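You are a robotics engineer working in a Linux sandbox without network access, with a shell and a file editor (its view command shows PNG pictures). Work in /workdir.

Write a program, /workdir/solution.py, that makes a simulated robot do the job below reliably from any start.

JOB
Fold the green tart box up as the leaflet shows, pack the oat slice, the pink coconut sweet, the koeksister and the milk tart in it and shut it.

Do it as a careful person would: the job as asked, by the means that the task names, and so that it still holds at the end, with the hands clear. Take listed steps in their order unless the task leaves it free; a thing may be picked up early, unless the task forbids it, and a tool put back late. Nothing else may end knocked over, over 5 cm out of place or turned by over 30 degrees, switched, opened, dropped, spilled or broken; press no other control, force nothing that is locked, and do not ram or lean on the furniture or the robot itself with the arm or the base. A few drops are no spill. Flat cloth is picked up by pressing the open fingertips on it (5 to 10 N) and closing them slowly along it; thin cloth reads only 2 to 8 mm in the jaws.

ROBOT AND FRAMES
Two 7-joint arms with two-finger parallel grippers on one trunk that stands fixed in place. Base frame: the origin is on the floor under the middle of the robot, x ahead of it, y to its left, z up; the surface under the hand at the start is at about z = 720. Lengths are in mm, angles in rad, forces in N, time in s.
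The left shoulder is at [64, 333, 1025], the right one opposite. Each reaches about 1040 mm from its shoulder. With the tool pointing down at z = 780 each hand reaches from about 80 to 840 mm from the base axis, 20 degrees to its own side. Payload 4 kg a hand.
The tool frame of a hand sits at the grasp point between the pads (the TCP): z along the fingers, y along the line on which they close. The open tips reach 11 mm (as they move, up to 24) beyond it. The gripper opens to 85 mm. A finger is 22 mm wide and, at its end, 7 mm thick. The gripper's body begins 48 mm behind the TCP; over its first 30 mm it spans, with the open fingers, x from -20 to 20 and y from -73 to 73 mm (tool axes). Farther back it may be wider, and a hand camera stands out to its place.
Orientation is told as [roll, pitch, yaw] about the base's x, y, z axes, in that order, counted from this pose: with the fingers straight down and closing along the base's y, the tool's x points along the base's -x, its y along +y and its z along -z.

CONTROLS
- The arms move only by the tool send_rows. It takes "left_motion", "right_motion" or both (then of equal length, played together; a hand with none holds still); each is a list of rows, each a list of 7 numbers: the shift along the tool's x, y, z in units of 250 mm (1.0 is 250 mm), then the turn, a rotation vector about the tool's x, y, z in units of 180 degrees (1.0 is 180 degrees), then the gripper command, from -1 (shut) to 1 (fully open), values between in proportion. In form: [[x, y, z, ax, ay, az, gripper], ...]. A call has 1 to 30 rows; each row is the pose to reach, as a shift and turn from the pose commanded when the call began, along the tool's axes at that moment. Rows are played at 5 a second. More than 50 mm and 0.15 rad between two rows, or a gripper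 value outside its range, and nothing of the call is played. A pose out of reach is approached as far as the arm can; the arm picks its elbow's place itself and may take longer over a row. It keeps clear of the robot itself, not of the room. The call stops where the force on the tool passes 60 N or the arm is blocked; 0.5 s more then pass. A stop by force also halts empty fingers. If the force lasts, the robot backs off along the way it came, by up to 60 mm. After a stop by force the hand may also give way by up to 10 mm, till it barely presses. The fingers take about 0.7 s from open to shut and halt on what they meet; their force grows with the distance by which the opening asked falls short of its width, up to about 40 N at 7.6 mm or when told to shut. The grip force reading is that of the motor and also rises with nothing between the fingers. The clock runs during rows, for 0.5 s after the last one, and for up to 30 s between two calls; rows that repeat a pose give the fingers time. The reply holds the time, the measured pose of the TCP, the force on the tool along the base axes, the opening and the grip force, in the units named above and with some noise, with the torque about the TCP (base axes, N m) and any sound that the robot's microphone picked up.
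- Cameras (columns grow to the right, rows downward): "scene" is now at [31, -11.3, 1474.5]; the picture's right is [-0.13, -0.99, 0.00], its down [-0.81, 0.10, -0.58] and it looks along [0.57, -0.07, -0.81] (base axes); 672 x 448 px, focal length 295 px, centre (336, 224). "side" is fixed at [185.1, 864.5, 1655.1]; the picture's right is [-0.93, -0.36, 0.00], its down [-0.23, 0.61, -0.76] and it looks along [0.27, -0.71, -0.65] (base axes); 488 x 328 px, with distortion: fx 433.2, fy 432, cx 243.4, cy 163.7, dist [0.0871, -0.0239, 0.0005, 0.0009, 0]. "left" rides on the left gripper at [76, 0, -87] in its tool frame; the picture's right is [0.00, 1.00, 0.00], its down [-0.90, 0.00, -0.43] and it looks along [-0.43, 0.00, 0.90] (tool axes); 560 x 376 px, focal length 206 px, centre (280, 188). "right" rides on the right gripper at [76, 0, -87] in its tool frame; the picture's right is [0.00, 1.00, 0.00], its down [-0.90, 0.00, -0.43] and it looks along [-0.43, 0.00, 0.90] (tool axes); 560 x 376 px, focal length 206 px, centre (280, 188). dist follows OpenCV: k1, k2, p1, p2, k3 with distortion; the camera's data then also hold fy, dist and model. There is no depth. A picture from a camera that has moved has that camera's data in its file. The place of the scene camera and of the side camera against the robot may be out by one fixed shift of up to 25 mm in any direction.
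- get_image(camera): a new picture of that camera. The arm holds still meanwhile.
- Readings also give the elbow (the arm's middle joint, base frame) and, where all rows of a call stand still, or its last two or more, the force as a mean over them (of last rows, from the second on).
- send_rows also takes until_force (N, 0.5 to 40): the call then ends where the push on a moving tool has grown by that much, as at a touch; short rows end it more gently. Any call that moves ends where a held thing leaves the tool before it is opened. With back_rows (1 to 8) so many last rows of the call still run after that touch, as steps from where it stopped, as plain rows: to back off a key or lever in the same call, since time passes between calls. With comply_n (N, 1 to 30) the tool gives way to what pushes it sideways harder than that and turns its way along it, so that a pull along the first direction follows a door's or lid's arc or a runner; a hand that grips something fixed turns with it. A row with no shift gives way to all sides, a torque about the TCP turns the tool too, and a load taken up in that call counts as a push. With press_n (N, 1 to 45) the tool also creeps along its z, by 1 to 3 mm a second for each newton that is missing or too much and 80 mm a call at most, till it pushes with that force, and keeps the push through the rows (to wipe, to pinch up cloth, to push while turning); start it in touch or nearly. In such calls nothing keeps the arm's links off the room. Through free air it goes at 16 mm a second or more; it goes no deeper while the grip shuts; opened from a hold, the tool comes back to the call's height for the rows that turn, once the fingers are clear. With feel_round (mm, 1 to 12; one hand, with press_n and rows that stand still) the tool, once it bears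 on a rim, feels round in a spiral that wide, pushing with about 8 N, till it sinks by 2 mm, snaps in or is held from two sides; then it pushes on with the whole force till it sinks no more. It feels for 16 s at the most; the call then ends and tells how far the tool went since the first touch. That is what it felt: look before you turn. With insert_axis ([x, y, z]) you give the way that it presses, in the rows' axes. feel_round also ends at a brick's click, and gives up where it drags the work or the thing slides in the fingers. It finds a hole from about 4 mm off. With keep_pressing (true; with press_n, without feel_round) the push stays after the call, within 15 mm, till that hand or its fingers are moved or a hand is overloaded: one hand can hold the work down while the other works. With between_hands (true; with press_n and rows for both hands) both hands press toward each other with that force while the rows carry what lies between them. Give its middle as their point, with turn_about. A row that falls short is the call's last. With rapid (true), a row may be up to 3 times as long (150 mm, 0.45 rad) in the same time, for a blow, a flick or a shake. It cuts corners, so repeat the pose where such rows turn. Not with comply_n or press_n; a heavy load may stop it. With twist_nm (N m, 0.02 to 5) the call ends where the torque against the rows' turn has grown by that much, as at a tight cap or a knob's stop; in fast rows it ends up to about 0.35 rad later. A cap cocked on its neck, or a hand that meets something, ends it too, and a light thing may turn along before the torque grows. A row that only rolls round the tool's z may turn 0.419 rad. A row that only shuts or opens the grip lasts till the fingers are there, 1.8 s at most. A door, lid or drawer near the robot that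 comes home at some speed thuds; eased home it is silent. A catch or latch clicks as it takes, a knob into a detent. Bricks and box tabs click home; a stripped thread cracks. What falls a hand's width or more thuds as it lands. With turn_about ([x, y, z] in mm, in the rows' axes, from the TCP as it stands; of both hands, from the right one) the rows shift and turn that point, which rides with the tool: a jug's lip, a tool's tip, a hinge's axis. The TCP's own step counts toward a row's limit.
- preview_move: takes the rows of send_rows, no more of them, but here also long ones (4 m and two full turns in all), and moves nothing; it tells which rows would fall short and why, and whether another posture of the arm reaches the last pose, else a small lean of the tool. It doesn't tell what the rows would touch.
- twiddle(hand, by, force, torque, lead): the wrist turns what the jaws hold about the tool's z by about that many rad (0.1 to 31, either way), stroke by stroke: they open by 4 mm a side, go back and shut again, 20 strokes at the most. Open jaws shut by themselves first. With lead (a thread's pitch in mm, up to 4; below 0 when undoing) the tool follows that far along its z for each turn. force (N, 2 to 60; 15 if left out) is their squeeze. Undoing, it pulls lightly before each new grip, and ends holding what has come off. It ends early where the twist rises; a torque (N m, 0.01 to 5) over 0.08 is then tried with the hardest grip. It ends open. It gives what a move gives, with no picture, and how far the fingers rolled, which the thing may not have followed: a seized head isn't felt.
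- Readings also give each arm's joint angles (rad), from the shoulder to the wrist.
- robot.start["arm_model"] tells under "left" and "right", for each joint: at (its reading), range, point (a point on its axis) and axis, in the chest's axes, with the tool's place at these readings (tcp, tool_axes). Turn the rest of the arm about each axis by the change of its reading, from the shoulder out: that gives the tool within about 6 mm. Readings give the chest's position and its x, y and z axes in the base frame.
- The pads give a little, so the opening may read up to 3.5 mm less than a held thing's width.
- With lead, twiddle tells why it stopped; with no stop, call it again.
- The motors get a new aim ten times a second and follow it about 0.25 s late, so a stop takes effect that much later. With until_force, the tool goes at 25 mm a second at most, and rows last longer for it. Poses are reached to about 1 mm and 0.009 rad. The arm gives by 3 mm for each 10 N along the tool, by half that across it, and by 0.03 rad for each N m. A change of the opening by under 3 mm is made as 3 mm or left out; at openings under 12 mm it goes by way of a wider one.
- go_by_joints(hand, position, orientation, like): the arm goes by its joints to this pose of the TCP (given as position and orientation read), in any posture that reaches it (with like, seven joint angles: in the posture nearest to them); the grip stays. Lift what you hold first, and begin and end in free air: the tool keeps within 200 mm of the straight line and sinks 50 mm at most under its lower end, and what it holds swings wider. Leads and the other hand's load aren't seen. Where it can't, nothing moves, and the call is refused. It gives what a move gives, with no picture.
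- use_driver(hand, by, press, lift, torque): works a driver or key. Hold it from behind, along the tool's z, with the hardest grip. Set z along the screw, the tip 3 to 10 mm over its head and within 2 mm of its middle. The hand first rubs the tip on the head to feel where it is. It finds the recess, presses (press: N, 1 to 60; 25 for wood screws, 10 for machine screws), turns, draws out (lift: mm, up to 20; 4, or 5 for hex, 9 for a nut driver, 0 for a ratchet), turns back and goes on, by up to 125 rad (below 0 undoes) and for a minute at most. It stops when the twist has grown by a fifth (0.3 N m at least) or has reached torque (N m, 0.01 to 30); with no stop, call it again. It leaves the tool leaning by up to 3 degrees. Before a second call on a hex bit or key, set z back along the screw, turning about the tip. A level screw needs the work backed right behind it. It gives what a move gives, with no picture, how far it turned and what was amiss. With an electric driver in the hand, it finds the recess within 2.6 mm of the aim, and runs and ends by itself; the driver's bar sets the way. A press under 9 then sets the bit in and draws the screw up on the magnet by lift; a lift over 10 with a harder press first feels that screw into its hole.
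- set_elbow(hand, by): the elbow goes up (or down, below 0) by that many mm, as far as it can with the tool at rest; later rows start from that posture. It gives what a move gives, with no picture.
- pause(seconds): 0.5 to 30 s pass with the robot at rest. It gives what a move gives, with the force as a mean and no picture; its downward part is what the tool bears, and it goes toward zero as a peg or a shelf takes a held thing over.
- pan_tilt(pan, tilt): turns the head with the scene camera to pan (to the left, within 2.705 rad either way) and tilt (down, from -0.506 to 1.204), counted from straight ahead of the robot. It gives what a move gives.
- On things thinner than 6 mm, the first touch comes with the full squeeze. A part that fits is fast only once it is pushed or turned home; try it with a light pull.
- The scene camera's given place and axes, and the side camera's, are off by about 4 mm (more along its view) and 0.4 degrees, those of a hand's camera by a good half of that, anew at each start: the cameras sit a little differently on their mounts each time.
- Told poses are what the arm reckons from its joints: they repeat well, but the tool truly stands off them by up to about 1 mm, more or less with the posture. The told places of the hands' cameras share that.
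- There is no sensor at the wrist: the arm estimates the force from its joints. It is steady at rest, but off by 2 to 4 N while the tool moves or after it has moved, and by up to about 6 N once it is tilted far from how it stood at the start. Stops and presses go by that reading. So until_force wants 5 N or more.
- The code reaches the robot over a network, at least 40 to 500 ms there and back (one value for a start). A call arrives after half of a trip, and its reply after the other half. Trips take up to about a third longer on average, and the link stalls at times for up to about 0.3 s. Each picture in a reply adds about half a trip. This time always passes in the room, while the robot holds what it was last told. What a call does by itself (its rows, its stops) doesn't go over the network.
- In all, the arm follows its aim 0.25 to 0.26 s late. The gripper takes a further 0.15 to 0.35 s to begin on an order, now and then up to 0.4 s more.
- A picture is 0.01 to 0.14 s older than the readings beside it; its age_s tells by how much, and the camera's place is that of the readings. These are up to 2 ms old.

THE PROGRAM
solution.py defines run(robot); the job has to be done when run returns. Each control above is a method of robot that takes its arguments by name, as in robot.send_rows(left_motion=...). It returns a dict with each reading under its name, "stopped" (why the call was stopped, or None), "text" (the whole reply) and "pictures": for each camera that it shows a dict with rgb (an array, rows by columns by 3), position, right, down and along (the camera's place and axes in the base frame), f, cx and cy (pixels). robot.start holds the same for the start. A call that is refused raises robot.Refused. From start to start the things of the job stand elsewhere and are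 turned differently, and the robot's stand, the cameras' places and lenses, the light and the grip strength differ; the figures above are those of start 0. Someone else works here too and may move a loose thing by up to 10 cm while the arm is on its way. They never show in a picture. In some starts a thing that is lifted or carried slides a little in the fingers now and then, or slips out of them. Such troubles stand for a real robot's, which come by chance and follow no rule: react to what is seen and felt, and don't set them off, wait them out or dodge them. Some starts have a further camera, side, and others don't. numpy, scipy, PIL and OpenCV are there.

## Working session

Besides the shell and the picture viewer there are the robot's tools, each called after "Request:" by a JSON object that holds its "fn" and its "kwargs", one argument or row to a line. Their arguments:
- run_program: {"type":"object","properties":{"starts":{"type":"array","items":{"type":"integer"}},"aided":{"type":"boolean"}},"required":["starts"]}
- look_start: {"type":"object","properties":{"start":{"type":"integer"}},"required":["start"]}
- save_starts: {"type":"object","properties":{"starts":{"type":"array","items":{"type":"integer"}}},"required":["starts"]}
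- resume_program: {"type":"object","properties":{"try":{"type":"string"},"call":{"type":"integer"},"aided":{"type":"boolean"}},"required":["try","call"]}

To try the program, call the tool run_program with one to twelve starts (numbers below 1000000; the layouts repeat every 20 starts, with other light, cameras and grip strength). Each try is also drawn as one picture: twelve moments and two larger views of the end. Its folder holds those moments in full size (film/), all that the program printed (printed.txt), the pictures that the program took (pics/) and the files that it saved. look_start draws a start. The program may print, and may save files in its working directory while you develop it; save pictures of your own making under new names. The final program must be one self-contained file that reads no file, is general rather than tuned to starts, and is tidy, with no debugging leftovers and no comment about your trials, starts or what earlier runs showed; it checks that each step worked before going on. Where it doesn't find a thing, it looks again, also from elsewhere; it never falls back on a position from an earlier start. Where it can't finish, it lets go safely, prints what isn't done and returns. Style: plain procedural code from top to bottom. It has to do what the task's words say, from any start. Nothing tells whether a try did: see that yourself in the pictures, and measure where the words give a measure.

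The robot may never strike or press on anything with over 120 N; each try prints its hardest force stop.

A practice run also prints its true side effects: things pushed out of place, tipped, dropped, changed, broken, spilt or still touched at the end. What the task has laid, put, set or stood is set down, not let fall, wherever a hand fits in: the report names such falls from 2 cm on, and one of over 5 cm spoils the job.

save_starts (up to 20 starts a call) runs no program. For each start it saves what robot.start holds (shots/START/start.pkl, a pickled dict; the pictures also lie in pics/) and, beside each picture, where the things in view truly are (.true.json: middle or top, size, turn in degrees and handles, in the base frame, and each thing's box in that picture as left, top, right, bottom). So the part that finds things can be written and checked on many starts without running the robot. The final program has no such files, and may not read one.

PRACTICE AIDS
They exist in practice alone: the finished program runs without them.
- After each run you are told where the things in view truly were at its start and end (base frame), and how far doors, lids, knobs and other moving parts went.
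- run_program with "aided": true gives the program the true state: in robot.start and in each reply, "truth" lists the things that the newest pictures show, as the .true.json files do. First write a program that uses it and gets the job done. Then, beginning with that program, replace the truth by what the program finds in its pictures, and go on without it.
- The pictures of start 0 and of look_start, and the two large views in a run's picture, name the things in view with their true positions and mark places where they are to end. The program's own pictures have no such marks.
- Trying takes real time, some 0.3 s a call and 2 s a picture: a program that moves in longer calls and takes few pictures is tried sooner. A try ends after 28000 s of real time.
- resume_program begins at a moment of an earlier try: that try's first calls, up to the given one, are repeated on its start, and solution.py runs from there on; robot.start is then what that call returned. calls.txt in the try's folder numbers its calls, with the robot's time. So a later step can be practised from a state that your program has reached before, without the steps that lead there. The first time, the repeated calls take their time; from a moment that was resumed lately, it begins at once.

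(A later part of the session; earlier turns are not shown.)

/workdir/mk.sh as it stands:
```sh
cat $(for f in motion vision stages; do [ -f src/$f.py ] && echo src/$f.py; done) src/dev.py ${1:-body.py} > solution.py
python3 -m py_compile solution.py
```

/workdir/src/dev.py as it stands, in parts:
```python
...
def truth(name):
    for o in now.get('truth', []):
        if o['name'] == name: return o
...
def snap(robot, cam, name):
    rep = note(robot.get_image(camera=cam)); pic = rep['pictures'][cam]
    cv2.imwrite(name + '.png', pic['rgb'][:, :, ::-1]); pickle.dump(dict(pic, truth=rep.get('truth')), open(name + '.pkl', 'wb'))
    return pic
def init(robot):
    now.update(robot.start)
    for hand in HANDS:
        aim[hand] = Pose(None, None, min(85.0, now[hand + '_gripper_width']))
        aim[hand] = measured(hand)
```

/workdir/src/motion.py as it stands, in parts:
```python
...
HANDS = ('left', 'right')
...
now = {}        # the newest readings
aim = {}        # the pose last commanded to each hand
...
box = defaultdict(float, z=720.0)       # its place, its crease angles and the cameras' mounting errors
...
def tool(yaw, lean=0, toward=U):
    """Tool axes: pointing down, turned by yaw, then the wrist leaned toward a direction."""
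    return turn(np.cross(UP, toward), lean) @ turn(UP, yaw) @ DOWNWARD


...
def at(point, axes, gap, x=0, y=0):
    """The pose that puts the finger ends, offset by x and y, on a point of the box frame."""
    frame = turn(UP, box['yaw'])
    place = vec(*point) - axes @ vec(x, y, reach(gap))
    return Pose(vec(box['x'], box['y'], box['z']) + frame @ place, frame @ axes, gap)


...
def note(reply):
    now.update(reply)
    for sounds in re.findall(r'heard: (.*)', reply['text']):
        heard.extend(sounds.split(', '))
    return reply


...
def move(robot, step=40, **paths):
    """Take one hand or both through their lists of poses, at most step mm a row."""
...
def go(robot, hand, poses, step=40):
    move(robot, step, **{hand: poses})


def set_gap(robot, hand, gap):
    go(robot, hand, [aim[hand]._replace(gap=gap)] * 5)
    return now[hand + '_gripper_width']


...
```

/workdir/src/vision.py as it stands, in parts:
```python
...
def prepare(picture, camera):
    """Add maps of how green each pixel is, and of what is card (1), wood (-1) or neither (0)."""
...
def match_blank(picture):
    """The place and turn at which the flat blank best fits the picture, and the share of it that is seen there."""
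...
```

```bash
cd /workdir
cat > body.py <<'F'
def run(robot):
    init(robot)
    note(robot.pan_tilt(pan=0, tilt=0.95))
    move(robot, left=[at((500, 330, 220), tool(30), 85)], right=[at((560, -330, 220), tool(30), 85)])
    e = [now[h + '_elbow'] for h in HANDS]
    for h in HANDS: note(robot.set_elbow(hand=h, by=200))
    print('elbows', e, [now[h + '_elbow'] for h in HANDS])
    pic = prepare(snap(robot, 'scene', 'scene'), 'scene')
    s, x, y, yaw = match_blank(pic); box.update(x=x, y=y, yaw=yaw); print(f'{s:.2f}', x, y, yaw)
    for h, v in (('left', 90), ('right', 0)):
        park = aim[h]
        for k, (u, z, yaw) in enumerate(((0, 220, 30), (0, 110, 120), (0, 220, 210))):
            go(robot, h, [at((u, v, z), tool(yaw), 85)]); snap(robot, h, f'{h}{k}')
        go(robot, h, [park._replace(axes=tool(90))])
    box.update(x=0, y=0, yaw=0)
    for n, w, g, to in (('oat slice', 42, 40.5, (628, -71)), ('pink coconut sweet', 34, 32.5, (567, 21)), ('koeksister', 29, 24.5, (566, -57)), ('milk tart', 57, 53, (630, 10))):
        go(robot, 'right', [at((590, -330, 170), tool(90), 85)]); snap(robot, 'right', n[:3] + '0')
        o = truth(n); x, y, z = o['centre']; R = tool(90 if 'tart' in n else o['yaw'] % 180)
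        go(robot, 'right', [at((x, y, 80), R, w + 16)]); snap(robot, 'right', n[:3] + '1')
        if truth(n)['centre'] != o['centre']:
            print('MOVED', n, o['centre'], truth(n)['centre'], o['yaw'], truth(n)['yaw']); o = truth(n); x, y, z = o['centre']; R = tool(90 if 'tart' in n else o['yaw'] % 180)
            go(robot, 'right', [at((x, y, 80), R, w + 16)])
        go(robot, 'right', [at((x, y, z - 726), R, w + 16)], step=15); snap(robot, 'right', n[:3] + '2')
        if truth(n)['centre'] != o['centre']: print('MOVED late', n, o['centre'], truth(n)['centre'])
        out = []
        for k in range(1 if w in (42, 34) else 3):
            if k: go(robot, 'right', [at((x, y, z - 726), R, g)], step=5); set_gap(robot, 'right', w + 10)
            for gg in g + 3.3*np.arange(3, -1, -1): go(robot, 'right', [at((x, y, z - 726), R, gg)]*4)
            out.append(f"w{now['right_gripper_width']} f{now['right_finger_force']}")
            go(robot, 'right', [at((x, y, z - 711), R, g)], step=5); out.append(f"+{truth(n)['centre'][2] - z:.0f}")
        go(robot, 'right', [at((x, y, 70), R, g), at((*to, 70), tool(90), g)], step=20); snap(robot, 'right', n[:3] + '3')
        print(n[:4], *out, '|', now['right_finger_force'], now['right_gripper_width'], np.array(truth(n)['centre']) - (*to, 796), truth(n)['tilt'])
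        go(robot, 'right', [at((*to, 7), tool(90), g)], step=10); set_gap(robot, 'right', w + 8)
        go(robot, 'right', [at((*to, 80), tool(90), w + 8)], step=20)
    go(robot, 'right', [at((600, -20, 170), tool(90), 85)]); snap(robot, 'right', 'packed')
F
sh mk.sh
```

```text
(no output)
```

Request:
{"fn": "run_program", "kwargs": {
  "starts": [6,0,18,13],
  "aided": true
}}

```text
start 6: the program ran to its end; ended at 214 s after 117 calls; force stops 0; side effects: koeksister broken; picture: runs/051_start6/film.png
truly, at the start (base frame, mm): green tart box middle [600.0, -29.0, 721.0], turned 0.0 degrees; oat slice middle [556.0, -327.0, 739.0], turned -96.0 degrees; green tart box inside top [600.0, -27.0, 723.0], turned 0.0 degrees; pink coconut sweet middle [490.0, -325.0, 740.0], turned -84.0 degrees; koeksister middle [620.0, -328.0, 740.0], turned -87.0 degrees; milk tart middle [690.0, -330.0, 740.0], turned -91.0 degrees; green tart box left back ear middle [483.0, 93.0, 721.0], turned to 0.0 degrees (shut 90.0, open 0.0); green tart box left side middle [483.0, -29.0, 721.0], turned to 0.0 degrees (shut 90.0, open 0.0); cake board middle [592.0, -328.0, 725.0], turned -91.0 degrees; green tart box left lid wing middle [493.0, 214.0, 721.0], turned to 0.0 degrees (shut 90.0, open 0.0); green tart box left front ear middle [483.0, -151.0, 721.0], turned to -0.0 degrees (shut 90.0, open 0.0); green tart box back wall middle [600.0, 94.0, 721.0], turned to -0.0 degrees (shut 90.0, open 0.0); green tart box lid middle [600.0, 211.0, 721.0], turned to 0.0 degrees (shut 90.0, open 0.0); green tart box front wall middle [600.0, -151.0, 721.0], turned to -0.0 degrees (shut 90.0, open 0.0); green tart box inner wall middle [600.0, -208.0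, 721.0], turned to 0.0 degrees (shut 90.0, open 0.0); right curtain middle [257.0, -535.0, 1430.0], slid to 480.9 (shut 0.0, open 566.0)
truly, at the end (base frame, mm): green tart box middle [600.0, -29.0, 721.0], turned 0.0 degrees; oat slice middle [628.0, -71.0, 732.0], turned -90.0 degrees; green tart box inside top [600.0, -27.0, 723.0], turned 0.0 degrees; pink coconut sweet middle [566.0, 20.0, 733.0], turned -91.0 degrees; koeksister middle [566.0, -57.0, 733.0], turned -90.0 degrees; milk tart middle [630.0, 10.0, 733.0], turned -92.0 degrees; green tart box back wall middle [600.0, 94.0, 721.0], turned to 0.0 degrees (shut 90.0, open 0.0); green tart box right side middle [717.0, -29.0, 721.0], turned to 0.0 degrees (shut 90.0, open 0.0); green tart box left side middle [483.0, -29.0, 721.0], turned to 0.0 degrees (shut 90.0, open 0.0); green tart box front wall middle [600.0, -151.0, 722.0], turned to 0.0 degrees (shut 90.0, open 0.0); green tart box wall top middle [600.0, -180.0, 722.0], turned to -0.0 degrees (shut 90.0, open 0.0); green tart box right back ear middle [717.0, 93.0, 721.0], turned to 0.0 degrees (shut 90.0, open 0.0); green tart box left back ear middle [483.0, 93.0, 721.0], turned to 0.0 degrees (shut 90.0, open 0.0); green tart box lid flap middle [600.0, 323.0, 721.0], turned to 0.0 degrees (shut 90.0, open 0.0); green tart box right front ear middle [717.0, -151.0, 722.0], turned to 0.0 degrees (shut 90.0, open 0.0); green tart box left front ear middle [483.0, -151.0, 722.0], turned to 0.0 degrees (shut 90.0, open 0.0)
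truly, parts that move: green tart box left back ear turns from 90 (shut) to 0 (open) degrees: 0 at the start, 0 to 0 on the way, 0 at the end; green tart box left side turns from 90 (shut) to 0 (open) degrees: 0 at the start, 0 to 0 on the way, 0 at the end; green tart box left lid wing turns from 90 (shut) to 0 (open) degrees: 0 at the start, 0 to 0 on the way, 0 at the end; green tart box left front ear turns from 90 (shut) to 0 (open) degrees: -0 at the start, -0 to -0 on the way, 0 at the end; green tart box back wall turns from 90 (shut) to 0 (open) degrees: -0 at the start, -0 to -0 on the way, 0 at the end; green tart box lid turns from 90 (shut) to 0 (open) degrees: 0 at the start, 0 to 0 on the way, -0 at the end; green tart box front wall turns from 90 (shut) to 0 (open) degrees: -0 at the start, -0 to -0 on the way, 0 at the end; green tart box inner wall turns from 90 (shut) to 0 (open) degrees: 0 at the start, 0 to 0 on the way, -0 at the end
  ! [6] left hand out of reach, approached as far as the arm can: row 1
  ! [8] right hand out of reach, approached as far as the arm can: row 1
elbows [[226.1, 360.2, 1410.0], [278.1, -253.2, 1377.0]] [[226.1, 360.2, 1410.0], [274.8, -280.2, 1383.1]]
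0.91 590.0 -58.0 0
oat  w42.0 f3.2 +16 | 2.8 42.0 [0. 0. 0.] 0
pink w33.9 f4.2 +15 | 4.2 33.9 [ 0. -1.  0.] 0
  ! [113] stopped in row 4 (right hand): the held thing left the tool; the commanded pose is now the measured one
koek w25.2 f1.0 +15 w24.9 f0.7 +15 w25.2 f1.0 +16 | 0.6 25.2 [ 0. -1.  0.] 0
  ! [182] stopped in row 4 (right hand): the held thing left the tool; the commanded pose is now the measured one
  ! [195] stopped in row 4 (right hand): the held thing left the tool; the commanded pose is now the measured one
  ! [197] stopped in row 1 (right hand): the held thing left the tool; the commanded pose is now the measured one
milk w52.8 f1.3 +15 w53.7 f0.9 +15 w53.7 f1.2 +15 | 0.8 53.7 [0. 0. 0.] 0

start 0: the program ran to its end; ended at 177 s after 114 calls; force stops 0; side effects: none; picture: runs/051_start0/film.png
truly, at the start (base frame, mm): green tart box middle [600.0, -29.0, 721.0], turned 0.0 degrees; oat slice middle [558.0, -349.0, 739.0], turned -110.0 degrees; green tart box inside top [600.0, -27.0, 723.0], turned 0.0 degrees; pink coconut sweet middle [494.0, -332.0, 740.0], turned -98.0 degrees; koeksister middle [619.0, -366.0, 740.0], turned -101.0 degrees; milk tart middle [687.0, -385.0, 740.0], turned -105.0 degrees; green tart box left side middle [483.0, -29.0, 721.0], turned to 0.0 degrees (shut 90.0, open 0.0); green tart box left back ear middle [483.0, 93.0, 721.0], turned to 0.0 degrees (shut 90.0, open 0.0); green tart box left front ear middle [483.0, -151.0, 721.0], turned to -0.0 degrees (shut 90.0, open 0.0); cake board middle [592.0, -359.0, 725.0], turned -105.0 degrees; green tart box back wall middle [600.0, 93.0, 721.0], turned to -0.0 degrees (shut 90.0, open 0.0); green tart box left lid wing middle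 [493.0, 214.0, 721.0], turned to 0.0 degrees (shut 90.0, open 0.0); green tart box front wall middle [600.0, -151.0, 721.0], turned to -0.0 degrees (shut 90.0, open 0.0); green tart box inner wall middle [600.0, -208.0, 721.0], turned to 0.0 degrees (shut 90.0, open 0.0); green tart box wall top middle [600.0, -180.0, 721.0], turned to -0.0 degrees (shut 90.0, open 0.0); right curtain middle [257.0, -535.0, 1430.0], slid to 480.9 (shut 0.0, open 566.0)
truly, at the end (base frame, mm): green tart box middle [600.0, -29.0, 721.0], turned 0.0 degrees; oat slice middle [628.0, -71.0, 732.0], turned -90.0 degrees; green tart box inside top [600.0, -27.0, 723.0], turned 0.0 degrees; pink coconut sweet middle [567.0, 21.0, 733.0], turned -91.0 degrees; koeksister middle [567.0, -58.0, 733.0], turned -90.0 degrees; milk tart middle [630.0, 11.0, 733.0], turned -105.0 degrees; green tart box back wall middle [600.0, 93.0, 721.0], turned to 0.0 degrees (shut 90.0, open 0.0); green tart box right side middle [717.0, -29.0, 721.0], turned to 0.0 degrees (shut 90.0, open 0.0); green tart box left side middle [483.0, -29.0, 721.0], turned to 0.0 degrees (shut 90.0, open 0.0); green tart box front wall middle [600.0, -151.0, 721.0], turned to 0.0 degrees (shut 90.0, open 0.0); green tart box wall top middle [600.0, -180.0, 721.0], turned to -0.0 degrees (shut 90.0, open 0.0); green tart box right back ear middle [717.0, 93.0, 722.0], turned to 0.0 degrees (shut 90.0, open 0.0); green tart box left back ear middle [483.0, 93.0, 722.0], turned to 0.0 degrees (shut 90.0, open 0.0); green tart box right front ear middle [717.0, -151.0, 722.0], turned to -0.0 degrees (shut 90.0, open 0.0); green tart box lid flap middle [600.0, 323.0, 721.0], turned to 0.0 degrees (shut 90.0, open 0.0);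 green tart box left front ear middle [483.0, -151.0, 722.0], turned to 0.0 degrees (shut 90.0, open 0.0)
truly, parts that move: green tart box left side turns from 90 (shut) to 0 (open) degrees: 0 at the start, 0 to 0 on the way, 0 at the end; green tart box left back ear turns from 90 (shut) to 0 (open) degrees: 0 at the start, 0 to 0 on the way, 0 at the end; green tart box left front ear turns from 90 (shut) to 0 (open) degrees: -0 at the start, -0 to -0 on the way, 0 at the end; green tart box back wall turns from 90 (shut) to 0 (open) degrees: -0 at the start, -0 to -0 on the way, 0 at the end; green tart box left lid wing turns from 90 (shut) to 0 (open) degrees: 0 at the start, 0 to 0 on the way, 0 at the end; green tart box front wall turns from 90 (shut) to 0 (open) degrees: -0 at the start, -0 to -0 on the way, 0 at the end; green tart box inner wall turns from 90 (shut) to 0 (open) degrees: 0 at the start, 0 to 0 on the way, -0 at the end; green tart box wall top turns from 90 (shut) to 0 (open) degrees: -0 at the start, -0 to -0 on the way, -0 at the end
  ! [6] left hand out of reach, approached as far as the arm can: row 1
  ! [7] right hand out of reach, approached as far as the arm can: row 1
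elbows [[226.9, 288.2, 1408.8], [282.1, -225.2, 1366.9]] [[226.9, 288.2, 1408.8], [275.2, -270.9, 1381.9]]
0.92 606.0 -18.0 0
oat  w42.1 f5.3 +16 | 5.4 42.1 [0. 0. 0.] 0
pink w34.0 f5.5 +15 | 5.3 34.0 [ 1. -1.  0.] 0
koek w24.8 f3.2 +14 w25.1 f3.1 +15 w25.1 f3.1 +15 | 3.0 25.1 [ 0.  0. -1.] 0
  ! [162] stopped in row 4 (right hand): the held thing left the tool; the commanded pose is now the measured one
milk w53.2 f1.4 +15 w53.7 f0.8 +15 w52.4 f1.9 +15 | 1.8 52.4 [1. 1. 0.] 0

start 18: the program ran to its end; ended at 180 s after 115 calls; force stops 0; side effects: none; picture: runs/051_start18/film.png
truly, at the start (base frame, mm): green tart box middle [600.0, -29.0, 721.0], turned 0.0 degrees; oat slice middle [554.0, -343.0, 739.0], turned -103.0 degrees; green tart box inside top [600.0, -27.0, 723.0], turned 0.0 degrees; pink coconut sweet middle [489.0, -334.0, 740.0], turned -91.0 degrees; koeksister middle [617.0, -352.0, 740.0], turned -94.0 degrees; milk tart middle [687.0, -362.0, 740.0], turned -98.0 degrees; cake board middle [590.0, -348.0, 725.0], turned -98.0 degrees; green tart box left back ear middle [483.0, 93.0, 721.0], turned to 0.0 degrees (shut 90.0, open 0.0); green tart box left side middle [483.0, -29.0, 721.0], turned to 0.0 degrees (shut 90.0, open 0.0); green tart box inner wall middle [600.0, -208.0, 721.0], turned to 0.0 degrees (shut 90.0, open 0.0); green tart box left lid wing middle [493.0, 214.0, 721.0], turned to 0.0 degrees (shut 90.0, open 0.0); green tart box left front ear middle [483.0, -151.0, 721.0], turned to -0.0 degrees (shut 90.0, open 0.0); green tart box wall top middle [600.0, -180.0, 721.0], turned to -0.0 degrees (shut 90.0, open 0.0); green tart box back wall middle [600.0, 94.0, 721.0], turned to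 -0.0 degrees (shut 90.0, open 0.0); green tart box front wall middle [600.0, -151.0, 721.0], turned to -0.0 degrees (shut 90.0, open 0.0); green tart box lid middle [600.0, 211.0, 721.0], turned to 0.0 degrees (shut 90.0, open 0.0)
truly, at the end (base frame, mm): green tart box middle [600.0, -29.0, 721.0], turned 0.0 degrees; oat slice middle [628.0, -71.0, 732.0], turned -90.0 degrees; green tart box inside top [600.0, -27.0, 723.0], turned 0.0 degrees; pink coconut sweet middle [565.0, 21.0, 733.0], turned -90.0 degrees; koeksister middle [565.0, -57.0, 733.0], turned -90.0 degrees; milk tart middle [629.0, 10.0, 733.0], turned -99.0 degrees; green tart box back wall middle [600.0, 94.0, 721.0], turned to 0.0 degrees (shut 90.0, open 0.0); green tart box left side middle [483.0, -29.0, 721.0], turned to 0.0 degrees (shut 90.0, open 0.0); green tart box right side middle [717.0, -29.0, 721.0], turned to 0.0 degrees (shut 90.0, open 0.0); green tart box front wall middle [600.0, -151.0, 721.0], turned to -0.0 degrees (shut 90.0, open 0.0); green tart box wall top middle [600.0, -180.0, 721.0], turned to -0.0 degrees (shut 90.0, open 0.0); green tart box left back ear middle [483.0, 93.0, 722.0], turned to 0.0 degrees (shut 90.0, open 0.0); green tart box right back ear middle [717.0, 93.0, 722.0], turned to 0.0 degrees (shut 90.0, open 0.0); green tart box lid flap middle [600.0, 323.0, 721.0], turned to 0.0 degrees (shut 90.0, open 0.0); green tart box left front ear middle [483.0, -151.0, 722.0], turned to -0.0 degrees (shut 90.0, open 0.0); green tart box right front ear middle [717.0, -151.0, 722.0], turned to -0.0 degrees (shut 90.0, open 0.0)
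truly, parts that move: green tart box left back ear turns from 90 (shut) to 0 (open) degrees: 0 at the start, 0 to 0 on the way, 0 at the end; green tart box left side turns from 90 (shut) to 0 (open) degrees: 0 at the start, 0 to 0 on the way, 0 at the end; green tart box inner wall turns from 90 (shut) to 0 (open) degrees: 0 at the start, 0 to 0 on the way, -0 at the end; green tart box left lid wing turns from 90 (shut) to 0 (open) degrees: 0 at the start, 0 to 0 on the way, 0 at the end; green tart box left front ear turns from 90 (shut) to 0 (open) degrees: -0 at the start, -0 to -0 on the way, -0 at the end; green tart box wall top turns from 90 (shut) to 0 (open) degrees: -0 at the start, -0 to -0 on the way, -0 at the end; green tart box back wall turns from 90 (shut) to 0 (open) degrees: -0 at the start, -0 to -0 on the way, 0 at the end; green tart box front wall turns from 90 (shut) to 0 (open) degrees: -0 at the start, -0 to -0 on the way, -0 at the end
  ! [5] left hand out of reach, approached as far as the arm can: row 1
  ! [7] right hand out of reach, approached as far as the arm can: row 1
elbows [[225.9, 361.0, 1410.0], [281.9, -240.0, 1371.2]] [[225.9, 361.0, 1410.0], [273.9, -309.0, 1386.9]]
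0.97 614.0 -34.0 0
oat  w42.0 f3.3 +15 | 3.2 42.0 [0. 0. 0.] 0
pink w34.0 f4.6 +15 | 4.8 34.0 [ 0.  0. -3.] 0
koek w25.2 f2.9 +15 w25.2 f2.3 +15 w25.2 f3.7 +15 | 2.6 24.8 [ 0.  1. -1.] 0
  ! [153] stopped in row 4 (right hand): the held thing left the tool; the commanded pose is now the measured one
milk w53.6 f0.4 +15 w53.2 f0.5 +15 w53.6 f0.9 +15 | 1.3 53.6 [0. 0. 0.] 0
  ! [174] stopped in row 7 (right hand): the held thing left the tool; the commanded pose is now the measured one

start 13: the program ran to its end; ended at 166 s after 114 calls; force stops 0; side effects: koeksister broken; picture: runs/051_start13/film.png
truly, at the start (base frame, mm): green tart box middle [600.0, -29.0, 721.0], turned 0.0 degrees; oat slice middle [550.0, -367.0, 739.0], turned -96.0 degrees; green tart box inside top [600.0, -27.0, 723.0], turned 0.0 degrees; pink coconut sweet middle [484.0, -366.0, 740.0], turned -84.0 degrees; koeksister middle [614.0, -367.0, 740.0], turned -87.0 degrees; milk tart middle [684.0, -368.0, 740.0], turned -91.0 degrees; cake board middle [586.0, -367.0, 725.0], turned -91.0 degrees; green tart box left side middle [483.0, -29.0, 721.0], turned to 0.0 degrees (shut 90.0, open 0.0); green tart box left back ear middle [483.0, 93.0, 721.0], turned to 0.0 degrees (shut 90.0, open 0.0); green tart box inner wall middle [600.0, -208.0, 721.0], turned to 0.0 degrees (shut 90.0, open 0.0); green tart box left front ear middle [483.0, -151.0, 721.0], turned to -0.0 degrees (shut 90.0, open 0.0); green tart box wall top middle [600.0, -180.0, 721.0], turned to -0.0 degrees (shut 90.0, open 0.0); green tart box left lid wing middle [493.0, 214.0, 721.0], turned to 0.0 degrees (shut 90.0, open 0.0); green tart box back wall middle [600.0, 93.0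, 721.0], turned to -0.0 degrees (shut 90.0, open 0.0); green tart box front wall middle [600.0, -151.0, 721.0], turned to -0.0 degrees (shut 90.0, open 0.0); green tart box right front ear middle [717.0, -151.0, 721.0], turned to -0.0 degrees (shut 90.0, open 0.0)
truly, at the end (base frame, mm): green tart box middle [600.0, -29.0, 721.0], turned 0.0 degrees; oat slice middle [628.0, -70.0, 732.0], turned -90.0 degrees; green tart box inside top [600.0, -27.0, 723.0], turned 0.0 degrees; pink coconut sweet middle [566.0, 20.0, 733.0], turned -91.0 degrees; koeksister middle [614.0, -367.0, 740.0], turned -87.0 degrees; milk tart middle [630.0, 10.0, 733.0], turned -91.0 degrees; green tart box back wall middle [600.0, 93.0, 721.0], turned to 0.0 degrees (shut 90.0, open 0.0); green tart box left side middle [483.0, -29.0, 721.0], turned to 0.0 degrees (shut 90.0, open 0.0); green tart box right side middle [717.0, -29.0, 721.0], turned to 0.0 degrees (shut 90.0, open 0.0); green tart box front wall middle [600.0, -151.0, 722.0], turned to 0.0 degrees (shut 90.0, open 0.0); green tart box wall top middle [600.0, -180.0, 722.0], turned to -0.0 degrees (shut 90.0, open 0.0); green tart box left back ear middle [483.0, 93.0, 722.0], turned to 0.0 degrees (shut 90.0, open 0.0); green tart box right back ear middle [717.0, 93.0, 721.0], turned to 0.0 degrees (shut 90.0, open 0.0); green tart box lid flap middle [600.0, 323.0, 721.0], turned to 0.0 degrees (shut 90.0, open 0.0); green tart box left front ear middle [483.0, -151.0, 722.0], turned to 0.0 degrees (shut 90.0, open 0.0); green tart box right front ear middle [717.0, -151.0, 721.0], turned to 0.0 degrees (shut 90.0, open 0.0)
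truly, parts that move: green tart box left side turns from 90 (shut) to 0 (open) degrees: 0 at the start, 0 to 0 on the way, 0 at the end; green tart box left back ear turns from 90 (shut) to 0 (open) degrees: 0 at the start, 0 to 0 on the way, 0 at the end; green tart box inner wall turns from 90 (shut) to 0 (open) degrees: 0 at the start, 0 to 0 on the way, -0 at the end; green tart box left front ear turns from 90 (shut) to 0 (open) degrees: -0 at the start, -0 to -0 on the way, 0 at the end; green tart box wall top turns from 90 (shut) to 0 (open) degrees: -0 at the start, -0 to -0 on the way, -0 at the end; green tart box left lid wing turns from 90 (shut) to 0 (open) degrees: 0 at the start, 0 to 0 on the way, 0 at the end; green tart box back wall turns from 90 (shut) to 0 (open) degrees: -0 at the start, -0 to -0 on the way, 0 at the end; green tart box front wall turns from 90 (shut) to 0 (open) degrees: -0 at the start, -0 to -0 on the way, 0 at the end
  ! [5] left hand out of reach, approached as far as the arm can: row 1
  ! [7] right hand out of reach, approached as far as the arm can: row 1
elbows [[225.1, 314.9, 1411.9], [284.1, -225.0, 1364.9]] [[225.1, 314.9, 1411.9], [276.2, -269.9, 1380.9]]
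0.88 578.0 -26.0 0
oat  w42.2 f4.0 +15 | 4.3 42.2 [-1.  1.  0.] 0
pink w33.8 f5.9 +15 | 5.9 33.8 [-1.  0.  0.] 0
  ! [98] stopped in row 4 (right hand): the held thing left the tool; the commanded pose is now the measured one
koek w24.7 f3.5 +15 w24.7 f0.0 +0 w24.7 f0.1 +0 | 0.0 24.7 [  48. -310.  -56.] 0
milk w52.8 f1.0 +16 w53.2 f1.6 +14 w53.6 f0.5 +16 | 0.9 53.6 [0. 0. 0.] 0
```

```bash
cd /workdir; ls; cat mk.sh; wc -l src/*.py old/*.py; cat src/motion.py
```

```text
__pycache__
body.py
body_a.py
body_lid.py
body_seat.py
body_wing.py
fold.py
fold_027.py
lib.py
mk.sh
mont.py
more.py
old
pics
rect.py
runs
shots
solution.py
src
start0
summ.py
v
cat $(for f in motion vision stages; do [ -f src/$f.py ] && echo src/$f.py; done) src/dev.py ${1:-body.py} > solution.py
python3 -m py_compile solution.py
   43 src/dev.py
  146 src/motion.py
  172 src/vision.py
   28 old/body_a.py
   16 old/body_lid.py
   19 old/body_seat.py
    8 old/body_wing.py
  128 old/fold.py
  105 old/lib.py
   86 old/more.py
  751 total
import re
from collections import defaultdict, namedtuple

import cv2
import numpy as np
from scipy.optimize import least_squares
from scipy.spatial.transform import Rotation

HANDS = ('left', 'right')
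SHOULDER = {'left': np.array([64.0, 333.0]), 'right': np.array([64.0, -333.0])}
DOWNWARD = np.diag([-1.0, 1.0, -1.0])      # tool axes with the fingers straight down
U, V, UP = np.eye(3)

Pose = namedtuple('Pose', 'place axes gap')

now = {}        # the newest readings
aim = {}        # the pose last commanded to each hand
heard = []      # the sounds picked up so far
box = defaultdict(float, z=720.0)       # its place, its crease angles and the cameras' mounting errors


class Trouble(Exception):
    """A step did not go as planned."""


def vec(*numbers):
    return np.array(numbers, float)


def sin(degrees):
    return np.sin(np.radians(degrees))


def cos(degrees):
    return np.cos(np.radians(degrees))


def turn(axis, degrees):
    return Rotation.from_rotvec(axis / np.linalg.norm(axis) * np.radians(degrees)).as_matrix()


def tool(yaw, lean=0, toward=U):
    """Tool axes: pointing down, turned by yaw, then the wrist leaned toward a direction."""
    return turn(np.cross(UP, toward), lean) @ turn(UP, yaw) @ DOWNWARD


def yaw_of(axes):
    """The tool's yaw, within the range that the wrists can turn through."""
    return (np.degrees(np.arctan2(-axes[0, 1] - axes[1, 0], axes[1, 1] - axes[0, 0])) + 30) % 360 - 30


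def reach(gap):
    """How far the finger ends stand beyond the TCP at this opening."""
    return 24 - 57.5 * (1 - np.sqrt(1 - ((gap / 2 - 5.6) / 57.5) ** 2))


def at(point, axes, gap, x=0, y=0):
    """The pose that puts the finger ends, offset by x and y, on a point of the box frame."""
    frame = turn(UP, box['yaw'])
    place = vec(*point) - axes @ vec(x, y, reach(gap))
    return Pose(vec(box['x'], box['y'], box['z']) + frame @ place, frame @ axes, gap)


def measured(hand):
    axes = Rotation.from_euler('xyz', now[hand + '_orientation']).as_matrix() @ DOWNWARD
    return Pose(vec(*now[hand + '_position']), axes, aim[hand].gap)


def shifted(pose, by):
    return pose._replace(place=pose.place + by)


def note(reply):
    now.update(reply)
    for sounds in re.findall(r'heard: (.*)', reply['text']):
        heard.extend(sounds.split(', '))
    return reply


def between(a, b, share):
    spin = Rotation.from_matrix(a.axes.T @ b.axes).as_rotvec()
    return Pose(a.place + (b.place - a.place) * share,
                a.axes @ Rotation.from_rotvec(spin * share).as_matrix(),
                a.gap + (b.gap - a.gap) * share)


def bridge(start, goal, step):
    """Even steps that take the hands together from their start poses to their goals."""
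    count = 1
    for hand in HANDS:
        spin = Rotation.from_matrix(start[hand].axes.T @ goal[hand].axes).magnitude()
        way = np.linalg.norm(goal[hand].place - start[hand].place)
        count = max(count, int(np.ceil(max(way / step, spin / 0.14))))
    return [{hand: between(start[hand], goal[hand], (k + 1) / count) for hand in HANDS} for k in range(count)]


def row_for(start, pose):
    spin = Rotation.from_matrix(start.axes.T @ pose.axes).as_rotvec()
    numbers = [*start.axes.T @ (pose.place - start.place) / 250, *spin / np.pi, np.clip(pose.gap / 42.5 - 1, -1, 1)]
    return [float(number) for number in numbers]


def move(robot, step=40, **paths):
    """Take one hand or both through their lists of poses, at most step mm a row."""
    rows, last = [], dict(aim)
    for k in range(max(map(len, paths.values()))):
        goal = {hand: paths[hand][k] if k < len(paths.get(hand, ())) else last[hand] for hand in HANDS}
        rows += bridge(last, goal, step)
        last = goal
    moving, setbacks = list(paths), 0
    while rows:
        batch = rows[:30]
        reply = note(robot.send_rows(**{hand + '_motion': [row_for(aim[hand], row[hand]) for row in batch]
                                        for hand in moving}))
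        stop = reply['stopped']
        short = re.search(r'(left|right) hand out of reach.*?row (\d+).*?short by ([\d.]+) mm', reply['text'])
        if not stop and not short:
            aim.update(batch[-1])
            rows = rows[30:]
            continue
        row = re.search(r'row (\d+)', reply['text'])
        done = min(int(row[1]), len(batch)) if row else len(batch)
        aim.update(batch[done - 1])
        for hand in HANDS if stop else [short[1]]:
            aim[hand] = measured(hand)
        setbacks += 1
        harmless = 'left the tool' in stop if stop else float(short[3]) < 12
        if not harmless or setbacks > 5:
            raise Trouble(stop or 'a pose is out of reach')
        rows = rows[done - 1 if stop else done:]
        if rows:
            rows[:1] = bridge(aim, rows[0], 25)
        moving = HANDS


def go(robot, hand, poses, step=40):
    move(robot, step, **{hand: poses})


def set_gap(robot, hand, gap):
    go(robot, hand, [aim[hand]._replace(gap=gap)] * 5)
    return now[hand + '_gripper_width']


def wait(robot, seconds):
    note(robot.pause(seconds=seconds))
```

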